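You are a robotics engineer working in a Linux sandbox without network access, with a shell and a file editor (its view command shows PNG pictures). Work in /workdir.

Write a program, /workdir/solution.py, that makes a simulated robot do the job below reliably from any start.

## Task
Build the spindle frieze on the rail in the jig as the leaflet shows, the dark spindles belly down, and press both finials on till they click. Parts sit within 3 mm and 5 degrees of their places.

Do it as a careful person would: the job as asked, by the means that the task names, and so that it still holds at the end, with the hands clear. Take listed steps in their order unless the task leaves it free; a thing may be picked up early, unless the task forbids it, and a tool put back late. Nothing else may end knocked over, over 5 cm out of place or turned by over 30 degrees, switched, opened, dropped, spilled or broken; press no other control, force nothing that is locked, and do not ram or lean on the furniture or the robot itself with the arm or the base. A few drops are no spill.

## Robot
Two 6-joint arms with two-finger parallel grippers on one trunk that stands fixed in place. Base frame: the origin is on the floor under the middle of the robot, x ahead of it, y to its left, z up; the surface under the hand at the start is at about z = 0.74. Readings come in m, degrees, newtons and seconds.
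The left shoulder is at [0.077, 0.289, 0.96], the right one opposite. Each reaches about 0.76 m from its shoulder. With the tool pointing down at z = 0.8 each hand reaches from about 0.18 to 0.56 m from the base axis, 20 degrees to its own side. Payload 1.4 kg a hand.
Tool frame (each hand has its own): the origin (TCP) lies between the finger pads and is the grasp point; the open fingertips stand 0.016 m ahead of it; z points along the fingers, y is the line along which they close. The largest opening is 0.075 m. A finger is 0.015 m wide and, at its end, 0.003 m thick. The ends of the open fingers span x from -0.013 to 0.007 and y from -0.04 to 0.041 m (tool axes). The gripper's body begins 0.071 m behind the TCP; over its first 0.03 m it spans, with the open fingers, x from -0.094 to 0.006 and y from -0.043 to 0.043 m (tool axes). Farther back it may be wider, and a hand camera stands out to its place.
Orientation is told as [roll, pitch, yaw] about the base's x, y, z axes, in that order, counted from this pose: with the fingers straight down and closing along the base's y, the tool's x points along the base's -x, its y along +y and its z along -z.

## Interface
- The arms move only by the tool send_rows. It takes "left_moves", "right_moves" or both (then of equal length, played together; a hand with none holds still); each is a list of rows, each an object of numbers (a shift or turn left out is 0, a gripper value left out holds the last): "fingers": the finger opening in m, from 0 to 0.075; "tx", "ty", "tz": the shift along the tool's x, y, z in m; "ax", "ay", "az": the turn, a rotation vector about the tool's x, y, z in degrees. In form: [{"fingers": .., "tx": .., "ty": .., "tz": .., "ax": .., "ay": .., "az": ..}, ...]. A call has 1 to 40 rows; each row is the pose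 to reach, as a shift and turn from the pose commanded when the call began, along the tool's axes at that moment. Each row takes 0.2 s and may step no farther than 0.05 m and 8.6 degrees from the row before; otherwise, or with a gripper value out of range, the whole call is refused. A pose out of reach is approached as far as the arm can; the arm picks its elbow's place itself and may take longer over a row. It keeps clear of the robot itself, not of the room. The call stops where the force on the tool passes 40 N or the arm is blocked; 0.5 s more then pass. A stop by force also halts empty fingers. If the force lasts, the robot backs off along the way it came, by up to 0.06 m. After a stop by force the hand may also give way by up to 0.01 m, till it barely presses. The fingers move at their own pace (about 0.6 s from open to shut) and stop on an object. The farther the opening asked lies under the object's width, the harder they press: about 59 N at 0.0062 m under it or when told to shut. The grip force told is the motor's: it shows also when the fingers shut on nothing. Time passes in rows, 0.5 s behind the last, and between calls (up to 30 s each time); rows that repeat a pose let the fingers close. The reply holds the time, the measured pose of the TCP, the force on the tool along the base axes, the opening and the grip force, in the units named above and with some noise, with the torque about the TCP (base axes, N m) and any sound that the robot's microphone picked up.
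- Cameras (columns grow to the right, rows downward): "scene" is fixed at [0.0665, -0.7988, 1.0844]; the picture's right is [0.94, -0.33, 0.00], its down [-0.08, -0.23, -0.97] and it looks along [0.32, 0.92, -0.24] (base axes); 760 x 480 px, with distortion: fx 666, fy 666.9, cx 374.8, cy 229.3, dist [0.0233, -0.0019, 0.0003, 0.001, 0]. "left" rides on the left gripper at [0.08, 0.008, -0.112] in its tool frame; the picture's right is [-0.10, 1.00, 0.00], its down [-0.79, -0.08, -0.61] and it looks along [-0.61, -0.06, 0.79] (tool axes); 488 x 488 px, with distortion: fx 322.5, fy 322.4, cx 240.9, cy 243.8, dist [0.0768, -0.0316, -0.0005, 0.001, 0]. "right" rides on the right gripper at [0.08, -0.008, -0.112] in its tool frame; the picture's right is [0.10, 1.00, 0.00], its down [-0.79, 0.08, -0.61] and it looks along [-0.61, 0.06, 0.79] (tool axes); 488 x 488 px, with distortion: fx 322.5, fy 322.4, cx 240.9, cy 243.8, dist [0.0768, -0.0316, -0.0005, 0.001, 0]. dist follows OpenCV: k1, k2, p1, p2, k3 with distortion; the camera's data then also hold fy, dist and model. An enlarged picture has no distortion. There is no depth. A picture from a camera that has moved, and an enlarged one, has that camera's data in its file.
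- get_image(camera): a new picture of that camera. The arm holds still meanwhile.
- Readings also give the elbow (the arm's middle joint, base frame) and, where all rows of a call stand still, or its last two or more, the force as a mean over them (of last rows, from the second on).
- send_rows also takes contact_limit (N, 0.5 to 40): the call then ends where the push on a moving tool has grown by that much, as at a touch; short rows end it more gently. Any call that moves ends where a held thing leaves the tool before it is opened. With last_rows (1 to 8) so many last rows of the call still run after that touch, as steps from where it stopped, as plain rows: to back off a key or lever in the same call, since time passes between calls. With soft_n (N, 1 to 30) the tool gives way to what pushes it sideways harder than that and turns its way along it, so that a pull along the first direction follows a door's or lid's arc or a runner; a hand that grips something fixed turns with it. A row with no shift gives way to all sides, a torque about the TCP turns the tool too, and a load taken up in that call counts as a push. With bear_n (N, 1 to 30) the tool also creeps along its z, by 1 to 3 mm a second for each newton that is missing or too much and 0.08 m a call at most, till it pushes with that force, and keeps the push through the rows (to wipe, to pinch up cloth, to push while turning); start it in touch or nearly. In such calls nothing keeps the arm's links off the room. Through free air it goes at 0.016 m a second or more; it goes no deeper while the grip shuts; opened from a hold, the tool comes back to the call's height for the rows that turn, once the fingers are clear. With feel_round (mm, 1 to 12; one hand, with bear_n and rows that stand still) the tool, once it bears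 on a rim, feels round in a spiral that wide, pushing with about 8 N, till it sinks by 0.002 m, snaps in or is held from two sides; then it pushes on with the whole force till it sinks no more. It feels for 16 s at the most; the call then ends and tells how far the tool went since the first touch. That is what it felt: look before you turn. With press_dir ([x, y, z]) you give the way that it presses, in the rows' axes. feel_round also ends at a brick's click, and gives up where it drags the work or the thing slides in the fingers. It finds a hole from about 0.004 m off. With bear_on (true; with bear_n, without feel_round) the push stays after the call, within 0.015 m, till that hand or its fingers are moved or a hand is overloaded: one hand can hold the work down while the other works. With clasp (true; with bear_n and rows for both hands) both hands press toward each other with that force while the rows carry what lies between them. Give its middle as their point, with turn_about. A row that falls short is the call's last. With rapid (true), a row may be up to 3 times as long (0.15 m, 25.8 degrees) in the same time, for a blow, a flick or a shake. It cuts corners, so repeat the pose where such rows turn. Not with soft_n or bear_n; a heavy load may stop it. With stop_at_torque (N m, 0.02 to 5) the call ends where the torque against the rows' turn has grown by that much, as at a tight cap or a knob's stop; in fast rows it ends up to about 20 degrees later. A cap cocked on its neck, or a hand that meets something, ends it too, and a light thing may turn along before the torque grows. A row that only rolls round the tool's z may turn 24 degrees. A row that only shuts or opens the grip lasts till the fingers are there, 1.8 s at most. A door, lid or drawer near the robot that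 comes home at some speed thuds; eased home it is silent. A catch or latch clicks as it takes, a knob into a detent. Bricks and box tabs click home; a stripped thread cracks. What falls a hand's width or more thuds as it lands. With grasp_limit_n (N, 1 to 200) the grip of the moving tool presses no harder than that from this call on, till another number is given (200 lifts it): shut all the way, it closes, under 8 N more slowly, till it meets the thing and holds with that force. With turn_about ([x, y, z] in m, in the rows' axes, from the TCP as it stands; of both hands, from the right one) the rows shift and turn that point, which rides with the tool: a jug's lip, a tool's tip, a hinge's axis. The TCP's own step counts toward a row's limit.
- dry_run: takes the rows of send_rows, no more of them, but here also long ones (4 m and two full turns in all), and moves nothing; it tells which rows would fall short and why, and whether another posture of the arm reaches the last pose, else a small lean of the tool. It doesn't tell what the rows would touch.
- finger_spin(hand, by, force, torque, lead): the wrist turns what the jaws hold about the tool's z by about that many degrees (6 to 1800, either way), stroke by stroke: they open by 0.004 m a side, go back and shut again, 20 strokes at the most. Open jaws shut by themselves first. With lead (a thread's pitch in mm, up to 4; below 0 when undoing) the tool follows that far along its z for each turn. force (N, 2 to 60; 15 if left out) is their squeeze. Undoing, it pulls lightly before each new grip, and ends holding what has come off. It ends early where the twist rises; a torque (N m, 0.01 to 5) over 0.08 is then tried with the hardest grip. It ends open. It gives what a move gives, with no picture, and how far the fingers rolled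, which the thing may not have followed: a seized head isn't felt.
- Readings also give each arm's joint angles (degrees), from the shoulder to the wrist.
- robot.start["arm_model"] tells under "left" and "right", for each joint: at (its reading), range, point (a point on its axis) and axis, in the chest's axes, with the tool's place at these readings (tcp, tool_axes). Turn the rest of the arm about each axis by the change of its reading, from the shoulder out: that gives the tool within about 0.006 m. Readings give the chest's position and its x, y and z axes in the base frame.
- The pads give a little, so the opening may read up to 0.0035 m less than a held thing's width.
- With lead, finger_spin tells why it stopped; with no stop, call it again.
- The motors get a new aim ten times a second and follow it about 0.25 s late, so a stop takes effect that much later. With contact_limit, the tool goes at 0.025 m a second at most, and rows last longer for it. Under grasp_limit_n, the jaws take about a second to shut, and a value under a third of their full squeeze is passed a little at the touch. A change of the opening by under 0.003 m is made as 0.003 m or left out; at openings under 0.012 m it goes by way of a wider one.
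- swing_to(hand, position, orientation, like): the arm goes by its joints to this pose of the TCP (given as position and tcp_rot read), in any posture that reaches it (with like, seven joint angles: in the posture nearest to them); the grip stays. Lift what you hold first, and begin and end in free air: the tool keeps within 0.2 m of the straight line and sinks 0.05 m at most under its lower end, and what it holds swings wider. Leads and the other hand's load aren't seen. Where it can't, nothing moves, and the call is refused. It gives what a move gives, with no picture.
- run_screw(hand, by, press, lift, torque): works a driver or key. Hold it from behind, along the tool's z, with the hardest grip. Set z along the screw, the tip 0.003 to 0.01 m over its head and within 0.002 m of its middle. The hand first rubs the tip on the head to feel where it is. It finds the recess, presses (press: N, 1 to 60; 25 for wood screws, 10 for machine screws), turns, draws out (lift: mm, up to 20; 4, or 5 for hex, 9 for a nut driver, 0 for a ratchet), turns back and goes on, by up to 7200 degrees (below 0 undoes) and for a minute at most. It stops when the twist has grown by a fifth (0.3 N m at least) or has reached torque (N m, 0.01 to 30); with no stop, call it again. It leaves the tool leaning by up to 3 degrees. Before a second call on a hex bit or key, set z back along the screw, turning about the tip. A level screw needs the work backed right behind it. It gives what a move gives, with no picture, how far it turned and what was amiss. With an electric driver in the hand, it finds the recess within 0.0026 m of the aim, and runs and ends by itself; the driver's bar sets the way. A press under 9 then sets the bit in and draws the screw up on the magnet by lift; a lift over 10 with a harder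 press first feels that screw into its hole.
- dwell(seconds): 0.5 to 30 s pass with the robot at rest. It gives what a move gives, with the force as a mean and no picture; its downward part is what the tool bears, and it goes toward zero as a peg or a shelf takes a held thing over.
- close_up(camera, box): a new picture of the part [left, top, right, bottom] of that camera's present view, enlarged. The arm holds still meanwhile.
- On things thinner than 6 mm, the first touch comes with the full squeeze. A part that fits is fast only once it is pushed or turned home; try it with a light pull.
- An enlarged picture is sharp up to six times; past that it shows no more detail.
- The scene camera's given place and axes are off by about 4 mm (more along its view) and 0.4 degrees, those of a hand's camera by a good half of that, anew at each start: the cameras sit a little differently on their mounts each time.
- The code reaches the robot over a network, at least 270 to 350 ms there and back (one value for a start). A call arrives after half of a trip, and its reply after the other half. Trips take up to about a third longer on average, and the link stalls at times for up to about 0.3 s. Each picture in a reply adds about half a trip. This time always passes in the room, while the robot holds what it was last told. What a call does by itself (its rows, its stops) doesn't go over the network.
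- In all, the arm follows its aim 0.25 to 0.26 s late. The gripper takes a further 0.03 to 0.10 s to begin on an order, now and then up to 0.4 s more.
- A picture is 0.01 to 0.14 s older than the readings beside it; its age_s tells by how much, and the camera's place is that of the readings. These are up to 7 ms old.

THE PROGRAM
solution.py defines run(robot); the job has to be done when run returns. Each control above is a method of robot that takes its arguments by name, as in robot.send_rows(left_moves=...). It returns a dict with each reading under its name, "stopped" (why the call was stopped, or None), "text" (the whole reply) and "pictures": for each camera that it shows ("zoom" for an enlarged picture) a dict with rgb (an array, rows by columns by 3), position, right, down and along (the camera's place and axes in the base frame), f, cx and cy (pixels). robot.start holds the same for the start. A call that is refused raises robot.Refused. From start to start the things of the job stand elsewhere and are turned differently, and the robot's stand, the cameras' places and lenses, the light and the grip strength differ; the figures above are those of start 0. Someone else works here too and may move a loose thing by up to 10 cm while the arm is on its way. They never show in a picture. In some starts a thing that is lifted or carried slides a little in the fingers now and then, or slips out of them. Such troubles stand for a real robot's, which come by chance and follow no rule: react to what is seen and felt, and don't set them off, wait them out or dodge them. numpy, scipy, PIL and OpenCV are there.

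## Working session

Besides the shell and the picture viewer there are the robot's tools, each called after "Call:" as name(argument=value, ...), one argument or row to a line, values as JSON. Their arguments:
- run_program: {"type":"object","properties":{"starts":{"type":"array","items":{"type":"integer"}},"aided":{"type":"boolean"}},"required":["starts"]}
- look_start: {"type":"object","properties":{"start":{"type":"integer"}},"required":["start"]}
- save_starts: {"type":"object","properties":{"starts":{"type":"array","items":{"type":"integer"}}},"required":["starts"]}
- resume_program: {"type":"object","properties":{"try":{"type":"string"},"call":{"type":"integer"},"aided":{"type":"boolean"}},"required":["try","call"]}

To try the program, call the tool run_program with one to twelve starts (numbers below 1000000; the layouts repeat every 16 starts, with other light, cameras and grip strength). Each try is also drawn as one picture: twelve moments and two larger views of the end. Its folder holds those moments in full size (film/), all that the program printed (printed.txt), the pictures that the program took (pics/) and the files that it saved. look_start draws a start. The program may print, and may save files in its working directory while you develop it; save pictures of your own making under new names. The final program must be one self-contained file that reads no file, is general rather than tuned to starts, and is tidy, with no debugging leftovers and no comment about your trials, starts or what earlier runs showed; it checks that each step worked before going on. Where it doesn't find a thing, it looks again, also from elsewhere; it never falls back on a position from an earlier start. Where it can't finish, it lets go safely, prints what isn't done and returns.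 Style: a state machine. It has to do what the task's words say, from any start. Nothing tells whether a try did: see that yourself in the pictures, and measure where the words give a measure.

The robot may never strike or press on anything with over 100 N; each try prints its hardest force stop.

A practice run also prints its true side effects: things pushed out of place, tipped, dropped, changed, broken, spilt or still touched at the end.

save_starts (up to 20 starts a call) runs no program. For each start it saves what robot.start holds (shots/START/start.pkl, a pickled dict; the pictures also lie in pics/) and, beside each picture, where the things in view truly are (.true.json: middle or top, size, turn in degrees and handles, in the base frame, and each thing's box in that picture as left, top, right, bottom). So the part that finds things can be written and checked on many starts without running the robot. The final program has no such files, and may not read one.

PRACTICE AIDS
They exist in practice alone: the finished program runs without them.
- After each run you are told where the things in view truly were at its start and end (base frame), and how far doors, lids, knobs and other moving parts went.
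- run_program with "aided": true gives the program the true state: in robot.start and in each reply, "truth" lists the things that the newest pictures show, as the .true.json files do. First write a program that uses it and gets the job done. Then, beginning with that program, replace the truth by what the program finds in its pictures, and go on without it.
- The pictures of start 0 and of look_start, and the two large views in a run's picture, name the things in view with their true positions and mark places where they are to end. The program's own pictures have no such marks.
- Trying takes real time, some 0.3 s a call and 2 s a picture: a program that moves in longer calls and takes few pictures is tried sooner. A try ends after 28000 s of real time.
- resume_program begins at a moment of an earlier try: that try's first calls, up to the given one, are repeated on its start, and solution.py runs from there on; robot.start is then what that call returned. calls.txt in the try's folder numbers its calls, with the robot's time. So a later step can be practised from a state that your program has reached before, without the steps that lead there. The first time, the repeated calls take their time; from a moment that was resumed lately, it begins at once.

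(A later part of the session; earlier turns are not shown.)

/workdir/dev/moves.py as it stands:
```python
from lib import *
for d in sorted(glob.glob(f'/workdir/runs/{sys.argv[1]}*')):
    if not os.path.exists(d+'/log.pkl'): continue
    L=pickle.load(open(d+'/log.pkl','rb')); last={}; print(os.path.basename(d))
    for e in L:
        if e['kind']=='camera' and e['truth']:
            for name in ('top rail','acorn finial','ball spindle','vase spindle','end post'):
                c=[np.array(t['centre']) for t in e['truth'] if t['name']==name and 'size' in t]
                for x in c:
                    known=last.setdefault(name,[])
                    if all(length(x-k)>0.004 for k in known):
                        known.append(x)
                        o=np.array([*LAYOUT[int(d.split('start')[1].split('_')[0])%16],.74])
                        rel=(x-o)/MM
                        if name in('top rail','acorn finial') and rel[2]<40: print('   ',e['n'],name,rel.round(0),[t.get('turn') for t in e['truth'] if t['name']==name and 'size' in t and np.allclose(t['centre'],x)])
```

Call:
run_program(
  starts=[48,49,50,51,52,53,54,55,56,57,58,59],
  aided=true,
)

```text
start 48: the program ran to its end; ended at 584 s after 321 calls; force stops 0; side effects: none; picture: runs/016_start48/film.png
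truly, at the start (base frame, m): top rail middle [0.291, 0.031, 0.751], turned 96.0 degrees; ball spindle middle [0.345, 0.265, 0.81], turned -90.0 degrees; vase spindle middle [0.29, 0.265, 0.81], turned -90.0 degrees; ball spindle middle [0.4, 0.265, 0.81], turned -90.0 degrees; vase spindle middle [0.455, 0.265, 0.81], turned -90.0 degrees; ball spindle middle [0.51, 0.265, 0.81], turned -90.0 degrees; end post middle [0.435, -0.275, 0.82], turned -90.0 degrees; end post middle [0.5, -0.275, 0.82], turned -90.0 degrees; acorn finial middle [0.309, -0.281, 0.778], turned -87.0 degrees; acorn finial middle [0.38, -0.269, 0.778], turned -103.0 degrees; bottom rail middle [0.41, -0.005, 0.763], turned -90.0 degrees; leaflet middle [0.666, -0.064, 0.873], turned -88.0 degrees
truly, at the end (base frame, m): top rail middle [0.41, -0.005, 0.885], turned 90.0 degrees; ball spindle middle [0.41, -0.109, 0.824], turned -120.0 degrees; vase spindle middle [0.41, -0.057, 0.824], turned -120.0 degrees; ball spindle middle [0.41, -0.005, 0.824], turned -135.0 degrees; vase spindle middle [0.409, 0.047, 0.824], turned -135.0 degrees; ball spindle middle [0.41, 0.099, 0.824], turned -120.0 degrees; end post middle [0.41, 0.151, 0.834], turned 0.0 degrees; end post middle [0.41, -0.161, 0.834], turned 0.0 degrees; acorn finial middle [0.41, 0.151, 0.915], turned -54.0 degrees; acorn finial middle [0.41, -0.161, 0.915], turned -89.0 degrees; brass lever middle [0.288, -0.515, 0.755], turned -90.0 degrees; steel lever middle [0.345, -0.515, 0.755], turned -90.0 degrees; copper lever middle [0.401, -0.515, 0.755], turned -90.0 degrees; lift crank wheel middle [0.28, 0.71, 1.017], turned to -0.0 degrees (shut 0.0, open 2880.0); dead bolt middle [0.475, -0.494, 0.748], turned -90.0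 degrees; latch bolt middle [0.535, -0.5, 0.747], turned -90.0 degrees
truly, parts that move: lift crank wheel turns from 0 (shut) to 2880 (open) degrees: -0 at the start, -0 to -0 on the way, -0 at the end
Done: the frieze is built.
calls 321 real 574 cpu 84

start 49: the program ran to its end; ended at 551 s after 307 calls; force stops 0; side effects: none; picture: runs/016_start49/film.png
truly, at the start (base frame, m): top rail middle [0.357, -0.05, 0.751], turned 89.0 degrees; ball spindle middle [0.395, 0.265, 0.81], turned -90.0 degrees; vase spindle middle [0.34, 0.265, 0.81], turned -90.0 degrees; ball spindle middle [0.45, 0.265, 0.81], turned -90.0 degrees; vase spindle middle [0.505, 0.265, 0.81], turned -90.0 degrees; ball spindle middle [0.56, 0.265, 0.81], turned -90.0 degrees; end post middle [0.485, -0.275, 0.82], turned -90.0 degrees; end post middle [0.55, -0.275, 0.82], turned -90.0 degrees; acorn finial middle [0.347, -0.28, 0.778], turned -102.0 degrees; acorn finial middle [0.414, -0.281, 0.778], turned -87.0 degrees; lift crank wheel middle [0.33, 0.71, 1.017], turned to -0.0 degrees (shut 0.0, open 2880.0); bottom rail middle [0.46, -0.005, 0.763], turned -90.0 degrees; lift brake lever middle [0.509, 0.765, 0.805], turned to -0.0 degrees (shut 0.0, open 25.0)
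truly, at the end (base frame, m): top rail middle [0.46, -0.005, 0.885], turned 90.0 degrees; ball spindle middle [0.46, -0.109, 0.824], turned -135.0 degrees; vase spindle middle [0.46, -0.057, 0.824], turned -135.0 degrees; ball spindle middle [0.46, -0.005, 0.824], turned -135.0 degrees; vase spindle middle [0.46, 0.047, 0.824], turned -135.0 degrees; ball spindle middle [0.46, 0.099, 0.824], turned -120.0 degrees; end post middle [0.46, 0.152, 0.834], turned -90.0 degrees; end post middle [0.46, -0.16, 0.834], turned 0.0 degrees; acorn finial middle [0.46, 0.152, 0.915], turned -103.0 degrees; acorn finial middle [0.46, -0.16, 0.915], turned -72.0 degrees; brass lever middle [0.338, -0.515, 0.755], turned -90.0 degrees; steel lever middle [0.395, -0.515, 0.755], turned -90.0 degrees; copper lever middle [0.451, -0.515, 0.755], turned -90.0 degrees; lift crank wheel middle [0.33, 0.71, 1.017], turned to -0.0 degrees (shut 0.0, open 2880.0); dead bolt middle [0.525, -0.494, 0.748], turned -90.0 degrees; latch bolt middle [0.585, -0.5, 0.747], turned -90.0 degrees
truly, parts that move: lift crank wheel turns from 0 (shut) to 2880 (open) degrees: -0 at the start, -0 to -0 on the way, -0 at the end; lift brake lever turns from 0 (shut) to 25 (open) degrees: -0 at the start, -0 to -0 on the way, -0 at the end
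Done: the frieze is built.
calls 307 real 542 cpu 81

start 50: the program ran to its end; ended at 628 s after 343 calls; force stops 0; side effects: none; picture: runs/016_start50/film.png
truly, at the start (base frame, m): top rail middle [0.394, -0.03, 0.751], turned -100.0 degrees; ball spindle middle [0.445, 0.215, 0.81], turned -90.0 degrees; vase spindle middle [0.39, 0.215, 0.81], turned -90.0 degrees; ball spindle middle [0.5, 0.215, 0.81], turned -90.0 degrees; vase spindle middle [0.555, 0.215, 0.81], turned -90.0 degrees; ball spindle middle [0.61, 0.215, 0.81], turned -90.0 degrees; end post middle [0.535, -0.325, 0.82], turned -90.0 degrees; end post middle [0.6, -0.325, 0.82], turned -90.0 degrees; acorn finial middle [0.409, -0.324, 0.778], turned -113.0 degrees; acorn finial middle [0.488, -0.333, 0.778], turned -84.0 degrees; lift crank wheel middle [0.38, 0.66, 1.017], turned to -0.0 degrees (shut 0.0, open 2880.0); bottom rail middle [0.51, -0.055, 0.763], turned -90.0 degrees; lift brake lever middle [0.559, 0.715, 0.805], turned to -0.0 degrees (shut 0.0, open 25.0)
truly, at the end (base frame, m): top rail middle [0.511, -0.055, 0.885], turned -90.0 degrees; ball spindle middle [0.511, -0.16, 0.824], turned -120.0 degrees; vase spindle middle [0.51, -0.108, 0.824], turned -135.0 degrees; ball spindle middle [0.511, -0.056, 0.824], turned -105.0 degrees; vase spindle middle [0.51, -0.003, 0.824], turned -90.0 degrees; ball spindle middle [0.51, 0.048, 0.824], turned -105.0 degrees; end post middle [0.511, 0.1, 0.834], turned -90.0 degrees; end post middle [0.51, -0.211, 0.834], turned -90.0 degrees; acorn finial middle [0.51, -0.211, 0.915], turned -97.0 degrees; acorn finial middle [0.511, 0.1, 0.915], turned -35.0 degrees; lift crank wheel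 middle [0.38, 0.66, 1.017], turned to -0.0 degrees (shut 0.0, open 2880.0); brass lever middle [0.388, -0.565, 0.755], turned -90.0 degrees; steel lever middle [0.445, -0.565, 0.755], turned -90.0 degrees; copper lever middle [0.501, -0.565, 0.755], turned -90.0 degrees; dead bolt middle [0.575, -0.544, 0.748], turned -90.0 degrees
truly, parts that move: lift crank wheel turns from 0 (shut) to 2880 (open) degrees: -0 at the start, -0 to -0 on the way, -0 at the end; lift brake lever turns from 0 (shut) to 25 (open) degrees: -0 at the start, -0 to -0 on the way, -0 at the end
Done: the frieze is built.
calls 343 real 615 cpu 94

start 51: the program ran to its end; ended at 682 s after 382 calls; force stops 0; side effects: none; picture: runs/016_start51/film.png
truly, at the start (base frame, m): top rail middle [0.425, -0.03, 0.751], turned 82.0 degrees; ball spindle middle [0.445, 0.215, 0.81], turned -90.0 degrees; vase spindle middle [0.39, 0.215, 0.81], turned -90.0 degrees; ball spindle middle [0.5, 0.215, 0.81], turned -90.0 degrees; vase spindle middle [0.555, 0.215, 0.81], turned -90.0 degrees; ball spindle middle [0.61, 0.215, 0.81], turned -90.0 degrees; end post middle [0.535, -0.325, 0.82], turned -90.0 degrees; end post middle [0.6, -0.325, 0.82], turned -90.0 degrees; acorn finial middle [0.422, -0.333, 0.778], turned -87.0 degrees; acorn finial middle [0.491, -0.329, 0.778], turned -84.0 degrees; lift crank wheel middle [0.38, 0.66, 1.017], turned to -0.0 degrees (shut 0.0, open 2880.0); bottom rail middle [0.51, -0.055, 0.763], turned -90.0 degrees; lift brake lever middle [0.559, 0.715, 0.805], turned to -0.0 degrees (shut 0.0, open 25.0)
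truly, at the end (base frame, m): top rail middle [0.51, -0.055, 0.885], turned 90.0 degrees; ball spindle middle [0.51, -0.159, 0.824], turned -120.0 degrees; vase spindle middle [0.51, -0.107, 0.824], turned -150.0 degrees; ball spindle middle [0.51, -0.055, 0.824], turned -120.0 degrees; vase spindle middle [0.51, -0.003, 0.824], turned -90.0 degrees; ball spindle middle [0.511, 0.049, 0.824], turned -120.0 degrees; end post middle [0.511, 0.101, 0.834], turned -90.0 degrees; end post middle [0.51, -0.211, 0.834], turned 0.0 degrees; acorn finial middle [0.511, 0.101, 0.915], turned -43.0 degrees; acorn finial middle [0.51, -0.211, 0.915], turned -68.0 degrees; lift crank wheel middle [0.38, 0.66, 1.017], turned to -0.0 degrees (shut 0.0, open 2880.0); brass lever middle [0.388, -0.565, 0.755], turned -90.0 degrees; steel lever middle [0.445, -0.565, 0.755], turned -90.0 degrees; copper lever middle [0.501, -0.565, 0.755], turned -90.0 degrees; dead bolt middle [0.575, -0.544, 0.748], turned -90.0 degrees
truly, parts that move: lift crank wheel turns from 0 (shut) to 2880 (open) degrees: -0 at the start, -0 to -0 on the way, -0 at the end; lift brake lever turns from 0 (shut) to 25 (open) degrees: -0 at the start, -0 to -0 on the way, -0 at the end
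Done: the frieze is built.
calls 382 real 659 cpu 104

start 52: the program ran to its end; ended at 568 s after 316 calls; force stops 0; side effects: none; picture: runs/016_start52/film.png
truly, at the start (base frame, m): top rail middle [0.382, -0.065, 0.751], turned 72.0 degrees; ball spindle middle [0.445, 0.265, 0.81], turned -90.0 degrees; vase spindle middle [0.39, 0.265, 0.81], turned -90.0 degrees; ball spindle middle [0.5, 0.265, 0.81], turned -90.0 degrees; vase spindle middle [0.555, 0.265, 0.81], turned -90.0 degrees; ball spindle middle [0.61, 0.265, 0.81], turned -90.0 degrees; end post middle [0.535, -0.275, 0.82], turned -90.0 degrees; end post middle [0.6, -0.275, 0.82], turned -90.0 degrees; acorn finial middle [0.417, -0.281, 0.778], turned -90.0 degrees; acorn finial middle [0.483, -0.273, 0.778], turned -88.0 degrees; brass lever middle [0.388, -0.515, 0.755], turned -90.0 degrees; steel lever middle [0.445, -0.515, 0.755], turned -90.0 degrees; bottom rail middle [0.51, -0.005, 0.763], turned -90.0 degrees; copper lever middle [0.501, -0.515, 0.755], turned -90.0 degrees; cross screwdriver middle [0.38, -0.735, 0.755], turned 90.0 degrees; dead bolt middle [0.575, -0.494, 0.748], turned -90.0 degrees
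truly, at the end (base frame, m): top rail middle [0.51, -0.005, 0.885], turned 90.0 degrees; ball spindle middle [0.51, -0.109, 0.824], turned -135.0 degrees; vase spindle middle [0.51, -0.057, 0.824], turned -150.0 degrees; ball spindle middle [0.51, -0.005, 0.824], turned -120.0 degrees; vase spindle middle [0.511, 0.047, 0.824], turned -105.0 degrees; ball spindle middle [0.51, 0.099, 0.824], turned -120.0 degrees; end post middle [0.511, 0.151, 0.834], turned -90.0 degrees; end post middle [0.51, -0.161, 0.834], turned 0.0 degrees; acorn finial middle [0.511, 0.151, 0.915], turned -74.0 degrees; acorn finial middle [0.51, -0.161, 0.915], turned -73.0 degrees; brass lever middle [0.388, -0.515, 0.755], turned -90.0 degrees; steel lever middle [0.445, -0.515, 0.755], turned -90.0 degrees; copper lever middle [0.501, -0.515, 0.755], turned -90.0 degrees; dead bolt middle [0.575, -0.494, 0.748], turned -90.0 degrees
truly, parts that move: lift crank wheel turns from 0 (shut) to 2880 (open) degrees: -0 at the start, -0 to -0 on the way, -0 at the end
Done: the frieze is built.
calls 316 real 565 cpu 82

start 53: the program ran to its end; ended at 629 s after 351 calls; force stops 0; side effects: none; picture: runs/016_start53/film.png
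truly, at the start (base frame, m): top rail middle [0.286, -0.112, 0.751], turned -91.0 degrees; ball spindle middle [0.395, 0.315, 0.81], turned -90.0 degrees; vase spindle middle [0.34, 0.315, 0.81], turned -90.0 degrees; ball spindle middle [0.45, 0.315, 0.81], turned -90.0 degrees; vase spindle middle [0.505, 0.315, 0.81], turned -90.0 degrees; ball spindle middle [0.56, 0.315, 0.81], turned -90.0 degrees; end post middle [0.485, -0.225, 0.82], turned -90.0 degrees; end post middle [0.55, -0.225, 0.82], turned -90.0 degrees; acorn finial middle [0.341, -0.224, 0.778], turned -106.0 degrees; acorn finial middle [0.44, -0.218, 0.778], turned -82.0 degrees; brass lever middle [0.338, -0.465, 0.755], turned -90.0 degrees; steel lever middle [0.395, -0.465, 0.755], turned -90.0 degrees; copper lever middle [0.451, -0.465, 0.755], turned -90.0 degrees; bottom rail middle [0.46, 0.045, 0.763], turned -90.0 degrees; cross screwdriver middle [0.33, -0.685, 0.755], turned 90.0 degrees; dead bolt middle [0.525, -0.444, 0.748], turned -90.0 degrees
truly, at the end (base frame, m): top rail middle [0.46, 0.045, 0.885], turned -90.0 degrees; ball spindle middle [0.459, -0.059, 0.824], turned -135.0 degrees; vase spindle middle [0.459, -0.007, 0.824], turned -135.0 degrees; ball spindle middle [0.459, 0.045, 0.824], turned -121.0 degrees; vase spindle middle [0.46, 0.097, 0.824], turned -120.0 degrees; ball spindle middle [0.459, 0.149, 0.824], turned -105.0 degrees; end post middle [0.46, 0.201, 0.834], turned 90.0 degrees; end post middle [0.459, -0.111, 0.834], turned 0.0 degrees; acorn finial middle [0.46, 0.201, 0.915], turned -64.0 degrees; acorn finial middle [0.459, -0.111, 0.915], turned -67.0 degrees; brass lever middle [0.338, -0.465, 0.755], turned -90.0 degrees; steel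 lever middle [0.395, -0.465, 0.755], turned -90.0 degrees; copper lever middle [0.451, -0.465, 0.755], turned -90.0 degrees; dead bolt middle [0.525, -0.444, 0.748], turned -90.0 degrees; lift crank wheel middle [0.33, 0.76, 1.017], turned to -0.0 degrees (shut 0.0, open 2880.0); latch bolt middle [0.585, -0.45, 0.747], turned -90.0 degrees
truly, parts that move: lift crank wheel turns from 0 (shut) to 2880 (open) degrees: -0 at the start, -0 to -0 on the way, -0 at the end
Done: the frieze is built.
calls 351 real 611 cpu 91

start 54: the program ran to its end; ended at 601 s after 339 calls; force stops 0; side effects: none; picture: runs/016_start54/film.png
truly, at the start (base frame, m): top rail middle [0.403, 0.144, 0.751], turned 103.0 degrees; ball spindle middle [0.445, 0.365, 0.81], turned -90.0 degrees; vase spindle middle [0.39, 0.365, 0.81], turned -90.0 degrees; ball spindle middle [0.5, 0.365, 0.81], turned -90.0 degrees; vase spindle middle [0.555, 0.365, 0.81], turned -90.0 degrees; ball spindle middle [0.61, 0.365, 0.81], turned -90.0 degrees; end post middle [0.535, -0.175, 0.82], turned -90.0 degrees; end post middle [0.6, -0.175, 0.82], turned -90.0 degrees; acorn finial middle [0.417, -0.169, 0.778], turned -91.0 degrees; acorn finial middle [0.486, -0.166, 0.778], turned -90.0 degrees; brass lever middle [0.388, -0.415, 0.755], turned -90.0 degrees; steel lever middle [0.445, -0.415, 0.755], turned -90.0 degrees; bottom rail middle [0.51, 0.095, 0.763], turned -90.0 degrees; copper lever middle [0.501, -0.415, 0.755], turned -90.0 degrees; cross screwdriver middle [0.38, -0.635, 0.755], turned 90.0 degrees; dead bolt middle [0.575, -0.394, 0.748], turned -90.0 degrees
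truly, at the end (base frame, m): top rail middle [0.51, 0.095, 0.885], turned 90.0 degrees; ball spindle middle [0.51, -0.009, 0.824], turned -135.0 degrees; vase spindle middle [0.51, 0.043, 0.824], turned -119.0 degrees; ball spindle middle [0.51, 0.095, 0.824], turned -135.0 degrees; vase spindle middle [0.51, 0.147, 0.824], turned -105.0 degrees; ball spindle middle [0.509, 0.199, 0.824], turned -105.0 degrees; end post middle [0.51, 0.251, 0.834], turned 0.0 degrees; end post middle [0.51, -0.061, 0.834], turned 0.0 degrees; acorn finial middle [0.51, 0.251, 0.915], turned -29.0 degrees; acorn finial middle [0.51, -0.061, 0.915], turned -77.0 degrees; brass lever middle [0.388, -0.415, 0.755], turned -90.0 degrees; steel lever middle [0.445, -0.415, 0.755], turned -90.0 degrees; copper lever middle [0.501, -0.415, 0.755], turned -90.0 degrees; dead bolt middle [0.575, -0.394, 0.748], turned -90.0 degrees; cross screwdriver middle [0.38, -0.635, 0.755], turned 90.0 degrees; bottom rail middle [0.51, 0.095, 0.763], turned -90.0 degrees
Done: the frieze is built.
calls 339 real 581 cpu 89

start 55: the program ran to its end; ended at 557 s after 308 calls; force stops 0; side effects: none; picture: runs/016_start55/film.png
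truly, at the start (base frame, m): top rail middle [0.295, 0.025, 0.751], turned 80.0 degrees; ball spindle middle [0.345, 0.315, 0.81], turned -90.0 degrees; vase spindle middle [0.29, 0.315, 0.81], turned -90.0 degrees; ball spindle middle [0.4, 0.315, 0.81], turned -90.0 degrees; vase spindle middle [0.455, 0.315, 0.81], turned -90.0 degrees; ball spindle middle [0.51, 0.315, 0.81], turned -90.0 degrees; end post middle [0.435, -0.225, 0.82], turned -90.0 degrees; end post middle [0.5, -0.225, 0.82], turned -90.0 degrees; acorn finial middle [0.314, -0.236, 0.778], turned -89.0 degrees; acorn finial middle [0.372, -0.219, 0.778], turned -89.0 degrees; bottom rail middle [0.41, 0.045, 0.763], turned -90.0 degrees; leaflet middle [0.686, -0.048, 0.873], turned -94.0 degrees; dead bolt middle [0.475, -0.444, 0.748], turned -90.0 degrees
truly, at the end (base frame, m): top rail middle [0.411, 0.045, 0.885], turned 90.0 degrees; ball spindle middle [0.411, -0.059, 0.824], turned -135.0 degrees; vase spindle middle [0.41, -0.006, 0.824], turned -135.0 degrees; ball spindle middle [0.411, 0.045, 0.824], turned -120.0 degrees; vase spindle middle [0.411, 0.098, 0.824], turned -135.0 degrees; ball spindle middle [0.411, 0.149, 0.824], turned -120.0 degrees; end post middle [0.411, 0.201, 0.834], turned 0.0 degrees; end post middle [0.41, -0.111, 0.834], turned 0.0 degrees; acorn finial middle [0.411, 0.201, 0.915], turned -43.0 degrees; acorn finial middle [0.41, -0.111, 0.915], turned -75.0 degrees; brass lever middle [0.288, -0.465, 0.755], turned -90.0 degrees; steel lever middle [0.345, -0.465, 0.755], turned -90.0 degrees; copper lever middle [0.401, -0.465, 0.755], turned -90.0 degrees; dead bolt middle [0.475, -0.444, 0.748], turned -90.0 degrees; latch bolt middle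 [0.535, -0.45, 0.747], turned -90.0 degrees; lift crank wheel middle [0.28, 0.76, 1.017], turned to -0.0 degrees (shut 0.0, open 2880.0)
truly, parts that move: lift crank wheel turns from 0 (shut) to 2880 (open) degrees: -0 at the start, -0 to -0 on the way, -0 at the end
Done: the frieze is built.
calls 308 real 533 cpu 80

start 56: the program ran to its end; ended at 611 s after 339 calls; force stops 0; side effects: none; picture: runs/016_start56/film.png
truly, at the start (base frame, m): top rail middle [0.317, 0.104, 0.751], turned -85.0 degrees; ball spindle middle [0.395, 0.365, 0.81], turned -90.0 degrees; vase spindle middle [0.34, 0.365, 0.81], turned -90.0 degrees; ball spindle middle [0.45, 0.365, 0.81], turned -90.0 degrees; vase spindle middle [0.505, 0.365, 0.81], turned -90.0 degrees; ball spindle middle [0.56, 0.365, 0.81], turned -90.0 degrees; end post middle [0.485, -0.175, 0.82], turned -90.0 degrees; end post middle [0.55, -0.175, 0.82], turned -90.0 degrees; acorn finial middle [0.366, -0.179, 0.778], turned -100.0 degrees; acorn finial middle [0.44, -0.172, 0.778], turned -96.0 degrees; brass lever middle [0.338, -0.415, 0.755], turned -90.0 degrees; steel lever middle [0.395, -0.415, 0.755], turned -90.0 degrees; copper lever middle [0.451, -0.415, 0.755], turned -90.0 degrees; cross screwdriver middle [0.33, -0.635, 0.755], turned 90.0 degrees; dead bolt middle [0.525, -0.394, 0.748], turned -90.0 degrees; latch bolt middle [0.585, -0.4, 0.747], turned -90.0 degrees
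truly, at the end (base frame, m): top rail middle [0.46, 0.095, 0.885], turned -90.0 degrees; ball spindle middle [0.46, -0.009, 0.824], turned -151.0 degrees; vase spindle middle [0.46, 0.043, 0.824], turned -150.0 degrees; ball spindle middle [0.46, 0.095, 0.824], turned -135.0 degrees; vase spindle middle [0.46, 0.147, 0.824], turned -120.0 degrees; ball spindle middle [0.46, 0.199, 0.824], turned -106.0 degrees; end post middle [0.46, 0.251, 0.834], turned 90.0 degrees; end post middle [0.46, -0.061, 0.834], turned 0.0 degrees; acorn finial middle [0.46, 0.251, 0.915], turned -39.0 degrees; acorn finial middle [0.46, -0.061, 0.915], turned -80.0 degrees; brass lever middle [0.338, -0.415, 0.755], turned -90.0 degrees; steel lever middle [0.395, -0.415, 0.755], turned -90.0 degrees; copper lever middle [0.451, -0.415, 0.755], turned -90.0 degrees; dead bolt middle [0.525, -0.394, 0.748], turned -90.0 degrees; cross screwdriver middle [0.33, -0.635, 0.755], turned 90.0 degrees; bottom rail middle [0.46, 0.095, 0.763], turned -90.0 degrees
Done: the frieze is built.
calls 339 real 585 cpu 86

start 57: the program ran to its end; ended at 557 s after 314 calls; force stops 0; side effects: none; picture: runs/016_start57/film.png
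truly, at the start (base frame, m): top rail middle [0.236, -0.009, 0.751], turned -88.0 degrees; ball spindle middle [0.295, 0.215, 0.81], turned -90.0 degrees; vase spindle middle [0.24, 0.215, 0.81], turned -90.0 degrees; ball spindle middle [0.35, 0.215, 0.81], turned -90.0 degrees; vase spindle middle [0.405, 0.215, 0.81], turned -90.0 degrees; ball spindle middle [0.46, 0.215, 0.81], turned -90.0 degrees; end post middle [0.385, -0.325, 0.82], turned -90.0 degrees; end post middle [0.45, -0.325, 0.82], turned -90.0 degrees; acorn finial middle [0.244, -0.315, 0.778], turned -89.0 degrees; acorn finial middle [0.343, -0.337, 0.778], turned -90.0 degrees; bottom rail middle [0.36, -0.055, 0.763], turned -90.0 degrees; dead bolt middle [0.425, -0.544, 0.748], turned -90.0 degrees; leaflet middle [0.686, -0.161, 0.873], turned -85.0 degrees; latch bolt middle [0.485, -0.55, 0.747], turned -90.0 degrees
truly, at the end (base frame, m): top rail middle [0.36, -0.055, 0.885], turned -90.0 degrees; ball spindle middle [0.36, -0.159, 0.824], turned -120.0 degrees; vase spindle middle [0.36, -0.107, 0.824], turned -120.0 degrees; ball spindle middle [0.36, -0.055, 0.824], turned -120.0 degrees; vase spindle middle [0.36, -0.003, 0.824], turned -120.0 degrees; ball spindle middle [0.36, 0.049, 0.824], turned -135.0 degrees; end post middle [0.36, 0.101, 0.834], turned 0.0 degrees; end post middle [0.36, -0.211, 0.834], turned 0.0 degrees; acorn finial middle [0.36, -0.211, 0.915], turned -74.0 degrees; acorn finial middle [0.36, 0.101, 0.915], turned -10.0 degrees; lift crank wheel middle [0.23, 0.66, 1.017], turned to -0.0 degrees (shut 0.0, open 2880.0); steel lever middle [0.295, -0.565, 0.755], turned -90.0 degrees; copper lever middle [0.351, -0.565, 0.755], turned -90.0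 degrees; dead bolt middle [0.425, -0.544, 0.748], turned -90.0 degrees; latch bolt middle [0.485, -0.55, 0.747], turned -90.0 degrees; bottom rail middle [0.36, -0.055, 0.763], turned -90.0 degrees
truly, parts that move: lift brake lever turns from 0 (shut) to 25 (open) degrees: -0 at the start, -0 to -0 on the way, -0 at the end; lift crank wheel turns from 0 (shut) to 2880 (open) degrees: -0 at the start, -0 to -0 on the way, -0 at the end
Done: the frieze is built.
calls 314 real 562 cpu 87

start 58: the program ran to its end; ended at 606 s after 359 calls; force stops 0; side effects: none; picture: runs/016_start58/film.png
truly, at the start (base frame, m): top rail middle [0.259, 0.0, 0.751], turned 99.0 degrees; ball spindle middle [0.295, 0.265, 0.81], turned -90.0 degrees; vase spindle middle [0.24, 0.265, 0.81], turned -90.0 degrees; ball spindle middle [0.35, 0.265, 0.81], turned -90.0 degrees; vase spindle middle [0.405, 0.265, 0.81], turned -90.0 degrees; ball spindle middle [0.46, 0.265, 0.81], turned -90.0 degrees; end post middle [0.385, -0.275, 0.82], turned -90.0 degrees; end post middle [0.45, -0.275, 0.82], turned -90.0 degrees; acorn finial middle [0.259, -0.275, 0.778], turned -89.0 degrees; acorn finial middle [0.336, -0.266, 0.778], turned -83.0 degrees; bottom rail middle [0.36, -0.005, 0.763], turned -90.0 degrees; leaflet middle [0.548, 0.006, 0.873], turned -84.0 degrees; dead bolt middle [0.425, -0.494, 0.748], turned -90.0 degrees; steel lever middle [0.295, -0.515, 0.755], turned -90.0 degrees; copper lever middle [0.351, -0.515, 0.755], turned -90.0 degrees; brass lever middle [0.238, -0.515, 0.755], turned -90.0 degrees
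truly, at the end (base frame, m): top rail middle [0.36, -0.006, 0.885], turned 90.0 degrees; ball spindle middle [0.36, -0.109, 0.824], turned -135.0 degrees; vase spindle middle [0.36, -0.058, 0.824], turned -165.0 degrees; ball spindle middle [0.359, -0.006, 0.824], turned -135.0 degrees; vase spindle middle [0.36, 0.047, 0.824], turned -135.0 degrees; ball spindle middle [0.36, 0.098, 0.824], turned -120.0 degrees; end post middle [0.36, 0.15, 0.834], turned 0.0 degrees; end post middle [0.36, -0.162, 0.834], turned 0.0 degrees; acorn finial middle [0.36, 0.15, 0.915], turned -53.0 degrees; acorn finial middle [0.36, -0.162, 0.915], turned -51.0 degrees; steel lever middle [0.295, -0.515, 0.755], turned -90.0 degrees; copper lever middle [0.351, -0.515, 0.755], turned -90.0 degrees; dead bolt middle [0.425, -0.494, 0.748], turned -90.0 degrees; lift crank wheel middle [0.23, 0.71, 1.017], turned to -0.0 degrees (shut 0.0, open 2880.0); latch bolt middle [0.485, -0.5, 0.747], turned -90.0 degrees; bottom rail middle [0.36, -0.005, 0.763], turned -90.0 degrees
truly, parts that move: lift crank wheel turns from 0 (shut) to 2880 (open) degrees: -0 at the start, -0 to -0 on the way, -0 at the end
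Done: the frieze is built.
calls 359 real 614 cpu 94

start 59: the program ran to its end; ended at 625 s after 338 calls; force stops 0; side effects: none; picture: runs/016_start59/film.png
truly, at the start (base frame, m): top rail middle [0.232, 0.073, 0.751], turned -79.0 degrees; ball spindle middle [0.295, 0.365, 0.81], turned -90.0 degrees; vase spindle middle [0.24, 0.365, 0.81], turned -90.0 degrees; ball spindle middle [0.35, 0.365, 0.81], turned -90.0 degrees; vase spindle middle [0.405, 0.365, 0.81], turned -90.0 degrees; ball spindle middle [0.46, 0.365, 0.81], turned -90.0 degrees; end post middle [0.385, -0.175, 0.82], turned -90.0 degrees; end post middle [0.45, -0.175, 0.82], turned -90.0 degrees; acorn finial middle [0.255, -0.171, 0.778], turned -98.0 degrees; acorn finial middle [0.33, -0.183, 0.778], turned -85.0 degrees; bottom rail middle [0.36, 0.095, 0.763], turned -90.0 degrees; dead bolt middle [0.425, -0.394, 0.748], turned -90.0 degrees; steel lever middle [0.295, -0.415, 0.755], turned -90.0 degrees; brass lever middle [0.238, -0.415, 0.755], turned -90.0 degrees; copper lever middle [0.351, -0.415, 0.755], turned -90.0 degrees
truly, at the end (base frame, m): top rail middle [0.36, 0.095, 0.885], turned -90.0 degrees; ball spindle middle [0.36, -0.009, 0.824], turned -150.0 degrees; vase spindle middle [0.36, 0.043, 0.824], turned -120.0 degrees; ball spindle middle [0.36, 0.095, 0.824], turned -135.0 degrees; vase spindle middle [0.36, 0.147, 0.824], turned -120.0 degrees; ball spindle middle [0.359, 0.199, 0.824], turned -105.0 degrees; end post middle [0.36, 0.251, 0.834], turned 0.0 degrees; end post middle [0.36, -0.061, 0.834], turned 1.0 degrees; acorn finial middle [0.36, 0.251, 0.915], turned -36.0 degrees; acorn finial middle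 [0.36, -0.061, 0.915], turned -68.0 degrees; steel lever middle [0.295, -0.415, 0.755], turned -90.0 degrees; brass lever middle [0.238, -0.415, 0.755], turned -90.0 degrees; copper lever middle [0.351, -0.415, 0.755], turned -90.0 degrees; dead bolt middle [0.425, -0.394, 0.748], turned -90.0 degrees; latch bolt middle [0.485, -0.4, 0.747], turned -90.0 degrees; bottom rail middle [0.36, 0.095, 0.763], turned -90.0 degrees
Done: the frieze is built.
calls 338 real 588 cpu 90
```

```bash
cd /workdir; python3 dev/odd.py 016; cd dev;  python3 moves.py 016 | grep -v "^    [0-9] " | grep -B1 "^   "
```

```text
016_start48 DONE ['calls 321 real 574 cpu 84'] approaches 12 unplaced 0 
     jump@30 ball [5.0, -3.2, 0.3, -1.9, -2.9] 
     relower2@167(post +156 | right 30 -0) 
     jump@238 finial [5.1, -0.5, -0.4, 0.0, -0.0]
016_start49 DONE ['calls 307 real 542 cpu 81'] approaches 12 unplaced 0
016_start50 DONE ['calls 343 real 615 cpu 94'] approaches 14 unplaced 0 
     [call 206: {'stopped': 'stopped in row 4 (right hand): the held thing left the tool; the commanded pose is now 
     DROPPED@206(top rail +0 | right 35 80) 
     MISSING@208(top rail +0 | right 35 80) 
     HUNT@213 
     jump@219 top [373.8, -14.9, 740.0, 0.0, -0.0] 
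     HUNT@290
016_start51 DONE ['calls 382 real 659 cpu 104'] approaches 14 unplaced 0 
     TAKE_BACK@169(post +156 | right 45 -0) 
     relower2@240(post -156 | right 25 -0)
016_start52 DONE ['calls 316 real 565 cpu 82'] approaches 12 unplaced 1
016_start53 DONE ['calls 351 real 611 cpu 91'] approaches 13 unplaced 3 
     HUNT@217 
     jump@219 top [282.5, -125.9, 740.0, -0.0, -0.0] 
     jump@272 finial [5.3, -0.5, -0.3, -0.0, 0.1]
016_start54 DONE ['calls 339 real 581 cpu 89'] approaches 13 unplaced 0 
     jump@256 finial [4.6, -0.3, -0.2, 0.0, 0.0]
016_start55 DONE ['calls 308 real 533 cpu 80'] approaches 13 unplaced 0 
     jump@235 finial [5.3, -1.0, -0.4, 0.0, -0.0]
016_start56 DONE ['calls 339 real 585 cpu 86'] approaches 13 unplaced 0 
     jump@254 finial [5.0, -0.6, -0.5, 0.0, -0.0]
016_start57 DONE ['calls 314 real 562 cpu 87'] approaches 13 unplaced 0 
     jump@160 post [0.7, 0.7, -21.3, 0.4, 0.6] 
     TAKE_BACK@160(post -156 | right 15 -0) 
     HUNT@269
016_start58 DONE ['calls 359 real 614 cpu 94'] approaches 13 unplaced 0 
     jump@132 post [-0.6, 3.0, -4.0, 1.7, 0.4] 
     relower2@157(post +156 | right 25 -0) 
     relower3@169(post +156 | right 25 -0) 
     relower2@250(top rail +0 | left 15 -81) 
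     jump@269 finial [4.7, -0.9, -0.5, 0.0, 0.0] 
     jump@282 finial [-4.2, 0.2, -0.0, -0.0, 0.1] 
     jump@284 finial [4.2, -0.1, 0.2, 0.0, -0.0]
016_start59 DONE ['calls 338 real 588 cpu 90'] approaches 13 unplaced 0 
     jump@102 vase [0.4, -0.9, -7.3, 0.3, 0.5] 
     jump@145 post [-0.4, 0.3, -10.3, 0.3, 0.3] 
     HUNT@215 
     jump@221 top [231.9, 76.5, 740.0, 0.0, -0.0] 
     jump@266 finial [5.0, -0.3, -0.5, -0.0, 0.0]
016_start50
    210 top rail [-135.   30.   11.] [None]
```

```bash
cd /workdir && wc -l src/*.py && cat dev/build.sh && cat src/a_geometry.py src/b_bench.py
```

```text
  262 src/a_geometry.py
   40 src/b_bench.py
  257 src/c_vision.py
  229 src/d_arm.py
  124 src/e_plan.py
  149 src/f_bench.py
  478 src/g_job.py
 1539 total
#!/bin/bash
cd /workdir; cat src/[a-z]_*.py > solution.py
if [ "$1" != final ]; then cat dev/debug_tail.py >> solution.py; fi
python3 -c "import ast;ast.parse(open('solution.py').read())" && wc -l solution.py
"""Builds the spindle frieze with two arms and their hand cameras.

The arms' readings are too coarse for the joints of the frieze, so every pick and
every insertion is steered by fitting a solid model of the bench to the edges in
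the hand camera's picture.  The job itself is a state machine (see Job).

Poses are 4 x 4 matrices in the base frame.  A twist is a shift and a rotation
vector along the base axes, about the pose's own origin.
"""
import cv2
import numpy as np
from scipy.spatial.transform import Rotation

MM = 1e-3
DEG = np.pi / 180
UP = np.array([0.0, 0.0, 1.0])


# ---------------------------------------------------------------- poses

def turn(vector):
    return Rotation.from_rotvec(np.array(vector, float)).as_matrix()


def turn_vector(matrix):
    return Rotation.from_matrix(matrix).as_rotvec()


def pose(position=(0, 0, 0), axes=np.eye(3)):
    T = np.zeros(np.broadcast_shapes(np.shape(position)[:-1], np.shape(axes)[:-2]) + (4, 4))
    T[..., :3, :3], T[..., :3, 3], T[..., 3, 3] = axes, position, 1
    return T


def inverse(T):
    return pose(-T[:3, :3].T @ T[:3, 3], T[:3, :3].T)


def apply(T, points):
    return np.asarray(points, float) @ T[:3, :3].T + T[:3, 3]


def moved(T, twist):
    return pose(T[..., :3, 3] + twist[..., :3], turn(twist[..., 3:]) @ T[..., :3, :3])


def shifted(T, shift):
    return pose(T[..., :3, 3] + shift, T[..., :3, :3])


def twist_between(A, B):
    turning = B[..., :3, :3] @ np.swapaxes(A[..., :3, :3], -1, -2)
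    return np.concatenate([B[..., :3, 3] - A[..., :3, 3], turn_vector(turning)], axis=-1)


def place(x, y, z):
    return pose(np.array([x, y, z]) * MM)


def spun(angles):
    return pose(axes=turn(np.multiply.outer(angles, UP)))


def pointing(tilt, yaw):
    """Axes of a tool that leans its fingers forward from straight down by tilt, heading yaw."""
    return turn(np.multiply.outer(yaw, UP)) @ turn(np.multiply.outer(np.pi - tilt, [0, 1, 0]))


def glide(A, B, shares):
    return moved(A, np.outer(shares, twist_between(A, B)))


def length(v):
    return np.linalg.norm(v, axis=-1)


def unit(v):
    return v / np.maximum(np.linalg.norm(v, axis=-1, keepdims=True), 1e-12)


def spread(shift_mm, turn_deg, axes=None):
    """Covariance of a twist from standard deviations along the given axes."""
    sd = np.r_[np.ones(3) * shift_mm * MM, np.ones(3) * turn_deg * DEG]
    A = np.kron(np.eye(2), np.eye(3) if axes is None else axes)
    return A @ np.diag(sd ** 2) @ A.T


def carried_over(arm):
    """Maps a twist about one point to the same twist about a point `arm` away."""
    A = np.tile(np.eye(6), np.shape(arm)[:-1] + (1, 1))
    A[..., :3, 3:] = np.cross(np.asarray(arm)[..., None, :], np.eye(3))
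    return A


# ---------------------------------------------------------------- solids

def line_points(a, b):
    n = max(2, int(np.linalg.norm(b - a) / MM))
    return a + np.outer((np.arange(n) + 0.5) / n, b - a), np.tile((b - a) / n, (n, 1))


class Box:
    """A block with eased edges; sizes in mm, upright about (x, y)."""

    def __init__(self, width, length, z0, z1, x=0.0, y=0.0, ease=0.2):
        self.lo = np.array([x - width / 2, y - length / 2, z0]) * MM
        self.hi = np.array([x + width / 2, y + length / 2, z1]) * MM
        ends = np.array([self.lo + ease * MM, self.hi - ease * MM])
        points, steps, faces = [], [], []
        for along in range(3):
            i, j = (along + 1) % 3, (along + 2) % 3
            for side_i in (0, 1):
                for side_j in (0, 1):
                    a, b = ends[0].copy(), ends[1].copy()
                    a[i] = b[i] = ends[side_i, i]
                    a[j] = b[j] = ends[side_j, j]
                    P, S = line_points(a, b)
                    points.append(P[1:-1])
                    steps.append(S[1:-1])
                    faces.append(np.tile([i + 3 * side_i, j + 3 * side_j], (len(P) - 2, 1)))
        self.points, self.steps, self.faces = map(np.concatenate, (points, steps, faces))
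        self.skin = np.concatenate([np.linspace(P[0], P[-1], len(P) // 14 + 2) for P in points])

    def distance(self, points):
        out = np.maximum(self.lo - points, points - self.hi)
        return length(np.maximum(out, 0)) + np.minimum(out.max(axis=1), 0)

    def outline(self, eye):
        seen = np.r_[eye < self.lo, eye > self.hi][self.faces].any(axis=1)
        return self.points[seen], self.steps[seen]

    def hit(self, eye, rays):
        """Ray parameter of the first hit (inf for a miss) and the face that is hit."""
        rays = np.where(np.abs(rays) < 1e-12, 1e-12, rays)
        a, b = (self.lo - eye) / rays, (self.hi - eye) / rays
        near, far = np.minimum(a, b), np.maximum(a, b).min(axis=1)
        t = near.max(axis=1)
        return np.where((t < far) & (t > 0), t, np.inf), near.argmax(axis=1)


class Turned:
    """A turned piece about the z axis; the profile is (z, radius) in mm, from the foot up."""

    def __init__(self, profile):
        closed = np.array([(profile[0][0], 0)] + list(profile) + [(profile[-1][0], 0)], float)
        self.z = (closed[:, 0] + 1e-3 * np.arange(len(closed))) * MM
        self.r = closed[:, 1] * MM
        self.normal = unit(np.c_[np.diff(self.z), -np.diff(self.r)])
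        self.bend = np.diff(np.arctan2(self.normal[:, 1], self.normal[:, 0]))
        self.patch = np.r_[0, np.cumsum(np.abs(self.bend) > 28 * DEG)]
        width = 2 * self.r.max() / MM + 0.1
        self.bounds = Box(width, width, self.z[0] / MM - 0.1, self.z[-1] / MM + 0.1)
        self.lo, self.hi = self.bounds.lo, self.bounds.hi
        a = np.arange(6) * np.pi / 3
        self.skin = np.concatenate([np.c_[r * np.cos(a), r * np.sin(a), z + 0 * a] for z, r in profile]) * MM

    def distance(self, points):
        out = np.c_[length(points[:, :2]) - self.r.max(), self.z[0] - points[:, 2], points[:, 2] - self.z[-1]]
        return length(np.maximum(out, 0)) + np.minimum(out.max(axis=1), 0)

    def outline(self, eye):
        reach, bearing = np.hypot(eye[0], eye[1]), np.arctan2(eye[1], eye[0])
        nr, nz = self.normal.T
        limit = (nr * self.r[:-1] + nz * (self.z[:-1] - eye[2])) / (nr * reach + 1e-12)
        points, steps = [], []
        for k in np.flatnonzero(np.abs(limit) < 1):
            for a in bearing + np.array([-1, 1]) * np.arccos(limit[k]):
                P, S = line_points(*[np.array([self.r[m] * np.cos(a), self.r[m] * np.sin(a), self.z[m]])
                                     for m in (k, k + 1)])
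                points.append(P)
                steps.append(S)
        a = np.arange(64) * np.pi / 32
        facing = np.cos(a - bearing) > limit[:, None]
        for k, bend in enumerate(self.bend):
            rim = facing[k] & facing[k + 1] & (abs(bend) > 28 * DEG)
            if bend > 0:
                rim |= facing[k] != facing[k + 1]
            c, s, r = np.cos(a[rim]), np.sin(a[rim]), self.r[k + 1]
            points.append(np.c_[r * c, r * s, np.full(len(c), self.z[k + 1])])
            steps.append(np.c_[-s, c, 0 * c] * r * np.pi / 32)
        return np.concatenate(points), np.concatenate(steps)

    def hit(self, eye, rays):
        t, patch = np.full(len(rays), np.inf), np.zeros(len(rays), int)
        near = np.isfinite(self.bounds.hit(eye, rays)[0])
        if near.any():
            d = rays[near][:, :, None]
            slope = np.diff(self.r) / np.diff(self.z)
            r0, r1 = self.r[:-1] + slope * (eye[2] - self.z[:-1]), slope * d[:, 2]
            a = d[:, 0] ** 2 + d[:, 1] ** 2 - r1 ** 2
            b = eye[0] * d[:, 0] + eye[1] * d[:, 1] - r0 * r1
            square = b * b - a * (eye[0] ** 2 + eye[1] ** 2 - r0 ** 2)
            best = np.full(a.shape, np.inf)
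            for sign in (-1, 1):
                root = (-b + sign * np.sqrt(np.abs(square))) / np.where(a == 0, 1e-18, a)
                z = eye[2] + root * d[:, 2]
                inside = (square >= 0) & (root > 0) & (z >= self.z[:-1]) & (z <= self.z[1:])
                best = np.where(inside, np.minimum(best, root), best)
            t[near], patch[near] = best.min(axis=1), self.patch[best.argmin(axis=1)]
        return t, patch


def round_hole(x, y, z, width):
    a = np.arange(32) * np.pi / 16
    r = width / 2 * MM
    return (np.array([x, y, z]) * MM + r * np.c_[np.cos(a), np.sin(a), 0 * a],
            np.c_[-np.sin(a), np.cos(a), 0 * a] * r * np.pi / 16)


def square_hole(x, y, z, width):
    corners = (np.array([x, y, z]) + width / 2 * np.array([[1, -1, 0], [1, 1, 0], [-1, 1, 0], [-1, -1, 0]])) * MM
    sides = [line_points(corners[k], corners[(k + 1) % 4]) for k in range(4)]
    return tuple(np.concatenate([side[k][1:-1] for side in sides]) for k in (0, 1))


def flute(side, x, y, z0, z1, width):
    """The rim of a dark upright groove in the face at x, turned by quarter turns; its long sides count little."""
    along = np.linspace(z0 + 2, z1 - 2, 20)
    rim = ([(x, y + way * width / 2, z, 0, 0, way) for way in (1, -1) for z in along]
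           + [(x, y, z0, 0, 2, 0), (x, y, z1, 0, -2, 0)])
    quarter = turn(side * np.pi / 2 * UP)
    return np.array(rim)[:, :3] * MM @ quarter.T, np.array(rim)[:, 3:] * MM @ quarter.T


class Body:
    """A rigid thing on the bench: solids, the rims of dark holes in them, and where it is thought to be."""

    def __init__(self, name, solids, holes=(), T=None):
        self.name, self.solids, self.holes = name, solids, holes
        self.T = np.eye(4) if T is None else T
        self.skin = np.concatenate([solid.skin for solid in solids])

    def distance(self, points, horizon):
        """How far each point is from the body, where that is under the horizon."""
        nearest = np.full(len(points), horizon)
        around = apply(self.T, self.skin)
        close = np.flatnonzero(points[:, 2] < around[:, 2].max() + horizon)
        local = apply(inverse(self.T), points[close])
        for solid in self.solids:
            near = ((local > solid.lo - horizon) & (local < solid.hi + horizon)).all(axis=1)
            nearest[close[near]] = np.minimum(nearest[close[near]], solid.distance(local[near]))
        return nearest

    def hit(self, eye, rays):
        back = inverse(self.T)
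        eye, rays = apply(back, eye), rays @ self.T[:3, :3]
        t, surface = np.full(len(rays), np.inf), np.zeros(len(rays), int)
        for k, solid in enumerate(self.solids):
            depth, face = solid.hit(eye, rays)
            surface = np.where(depth < t, 32 * k + face, surface)
            t = np.minimum(t, depth)
        return t, surface

    def outline(self, eye):
        """Points on the edges that face the eye, the steps between them, and which are rims of holes."""
        eye = apply(inverse(self.T), eye)
        parts = [solid.outline(eye) for solid in self.solids]
        solid_count = sum(len(P) for P, _ in parts)
        parts += [(P, S) for P, S in self.holes if unit(np.cross(P - P[0], S).sum(axis=0)) @ unit(eye - P[0]) > 0.25]
        points, steps = (np.concatenate([part[k] for part in parts]) for k in (0, 1))
        return apply(self.T, points), steps @ self.T[:3, :3].T, np.arange(len(points)) >= solid_count



# ---------------------------------------------------------------- the kit (sizes in mm)
# The bench frame lies on the table under the middle of the bottom rail, y along the rail.
# A spindle's or post's frame lies at its lower shoulder, a finial's and the top rail's underneath.

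TABLE_HEIGHT = 0.74
RACK_TOP, RAIL_TOP, SHAFT, TOP_RAIL_HEIGHT = 20, 34, 100, 22
HOLES, MORTISE = (104, 52, 0, -52, -104), 156
RACK_Y = 270
SPINDLE_SLOTS, POST_SLOTS = (-120, -65, -10, 45, 100), (25, 90)

FOOT = [(-11, 2.8), (-7, 4.8), (0, 4.8), (0, 9.5), (8.6, 9.5)]
HEAD = [(91, 9.5), (100, 9.5), (100, 4.8), (107, 4.8), (111, 2.8)]
VASE = [(13, 6), (18, 9.4), (26, 11.8), (34, 11.8), (44, 9.7), (58, 7.2), (70, 5.7), (80.5, 5.2), (84, 8), (88, 6)]
BALL = [(12, 6), (15, 8), (18.7, 5.5), (37, 5.5), (40, 8.1), (44.2, 10.5), (50, 11.8), (55.8, 10.5), (60, 8.1),
        (63, 5.5), (81.7, 5.5), (85, 8), (88, 6)]
SHAPES = {
    "ball spindle": [Turned(FOOT + BALL + HEAD)],
    "vase spindle": [Turned(FOOT + VASE + HEAD)],
    "post": [Box(28.4, 28.4, 0, 99.6), Box(14.4, 14.4, 99.6, 119.5), Box(14.4, 14.4, -11, 0),
             Turned([(119.1, 4.6), (122, 5.3), (122, 4), (131.5, 4), (134, 2.7)])],
    "finial": [Turned([(0, 13), (8.9, 13), (13.2, 8.3), (17.7, 11.9), (22.7, 12.8), (28.5, 11.2), (33.8, 6.1),
                       (36, 1.9)])],
    "top rail": [Box(36.7, 364.8, 13.8, 22.2), Box(32.7, 361.2, 0, 13.8)],
    "table": [Box(260, 770, -30, 0, x=-60, y=-45), Box(100, 125, -30, 0, x=120, y=277.5),
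              Box(100, 215, -30, 0, x=120, y=-322.5)],      # only where it is bare
    "jig": [Box(72.4, 400.5, 0, 20.2), Box(32.4, 360.2, 20.2, 34.1)],
    "racks": [Box(280.3, 48.5, 0, 20.2, x=-10, y=RACK_Y), Box(275.3, 48.5, 0, 20.2, x=-7.5, y=-RACK_Y)],
}
OPENINGS = {
    "jig": [round_hole(0, y, RAIL_TOP, 9.8) for y in HOLES]
           + [square_hole(0, y, RAIL_TOP, 14.5) for y in (MORTISE, -MORTISE)],
    "top rail": [square_hole(0, y, TOP_RAIL_HEIGHT, 14.5) for y in (MORTISE, -MORTISE)],
    "post": [flute(side, 14.2, y, 16, 84, 1.6) for side in range(4) for y in (-6, 0, 6)],
}


def make(name, T=None):
    return Body(name, SHAPES[name], OPENINGS.get(name, ()), T)
```

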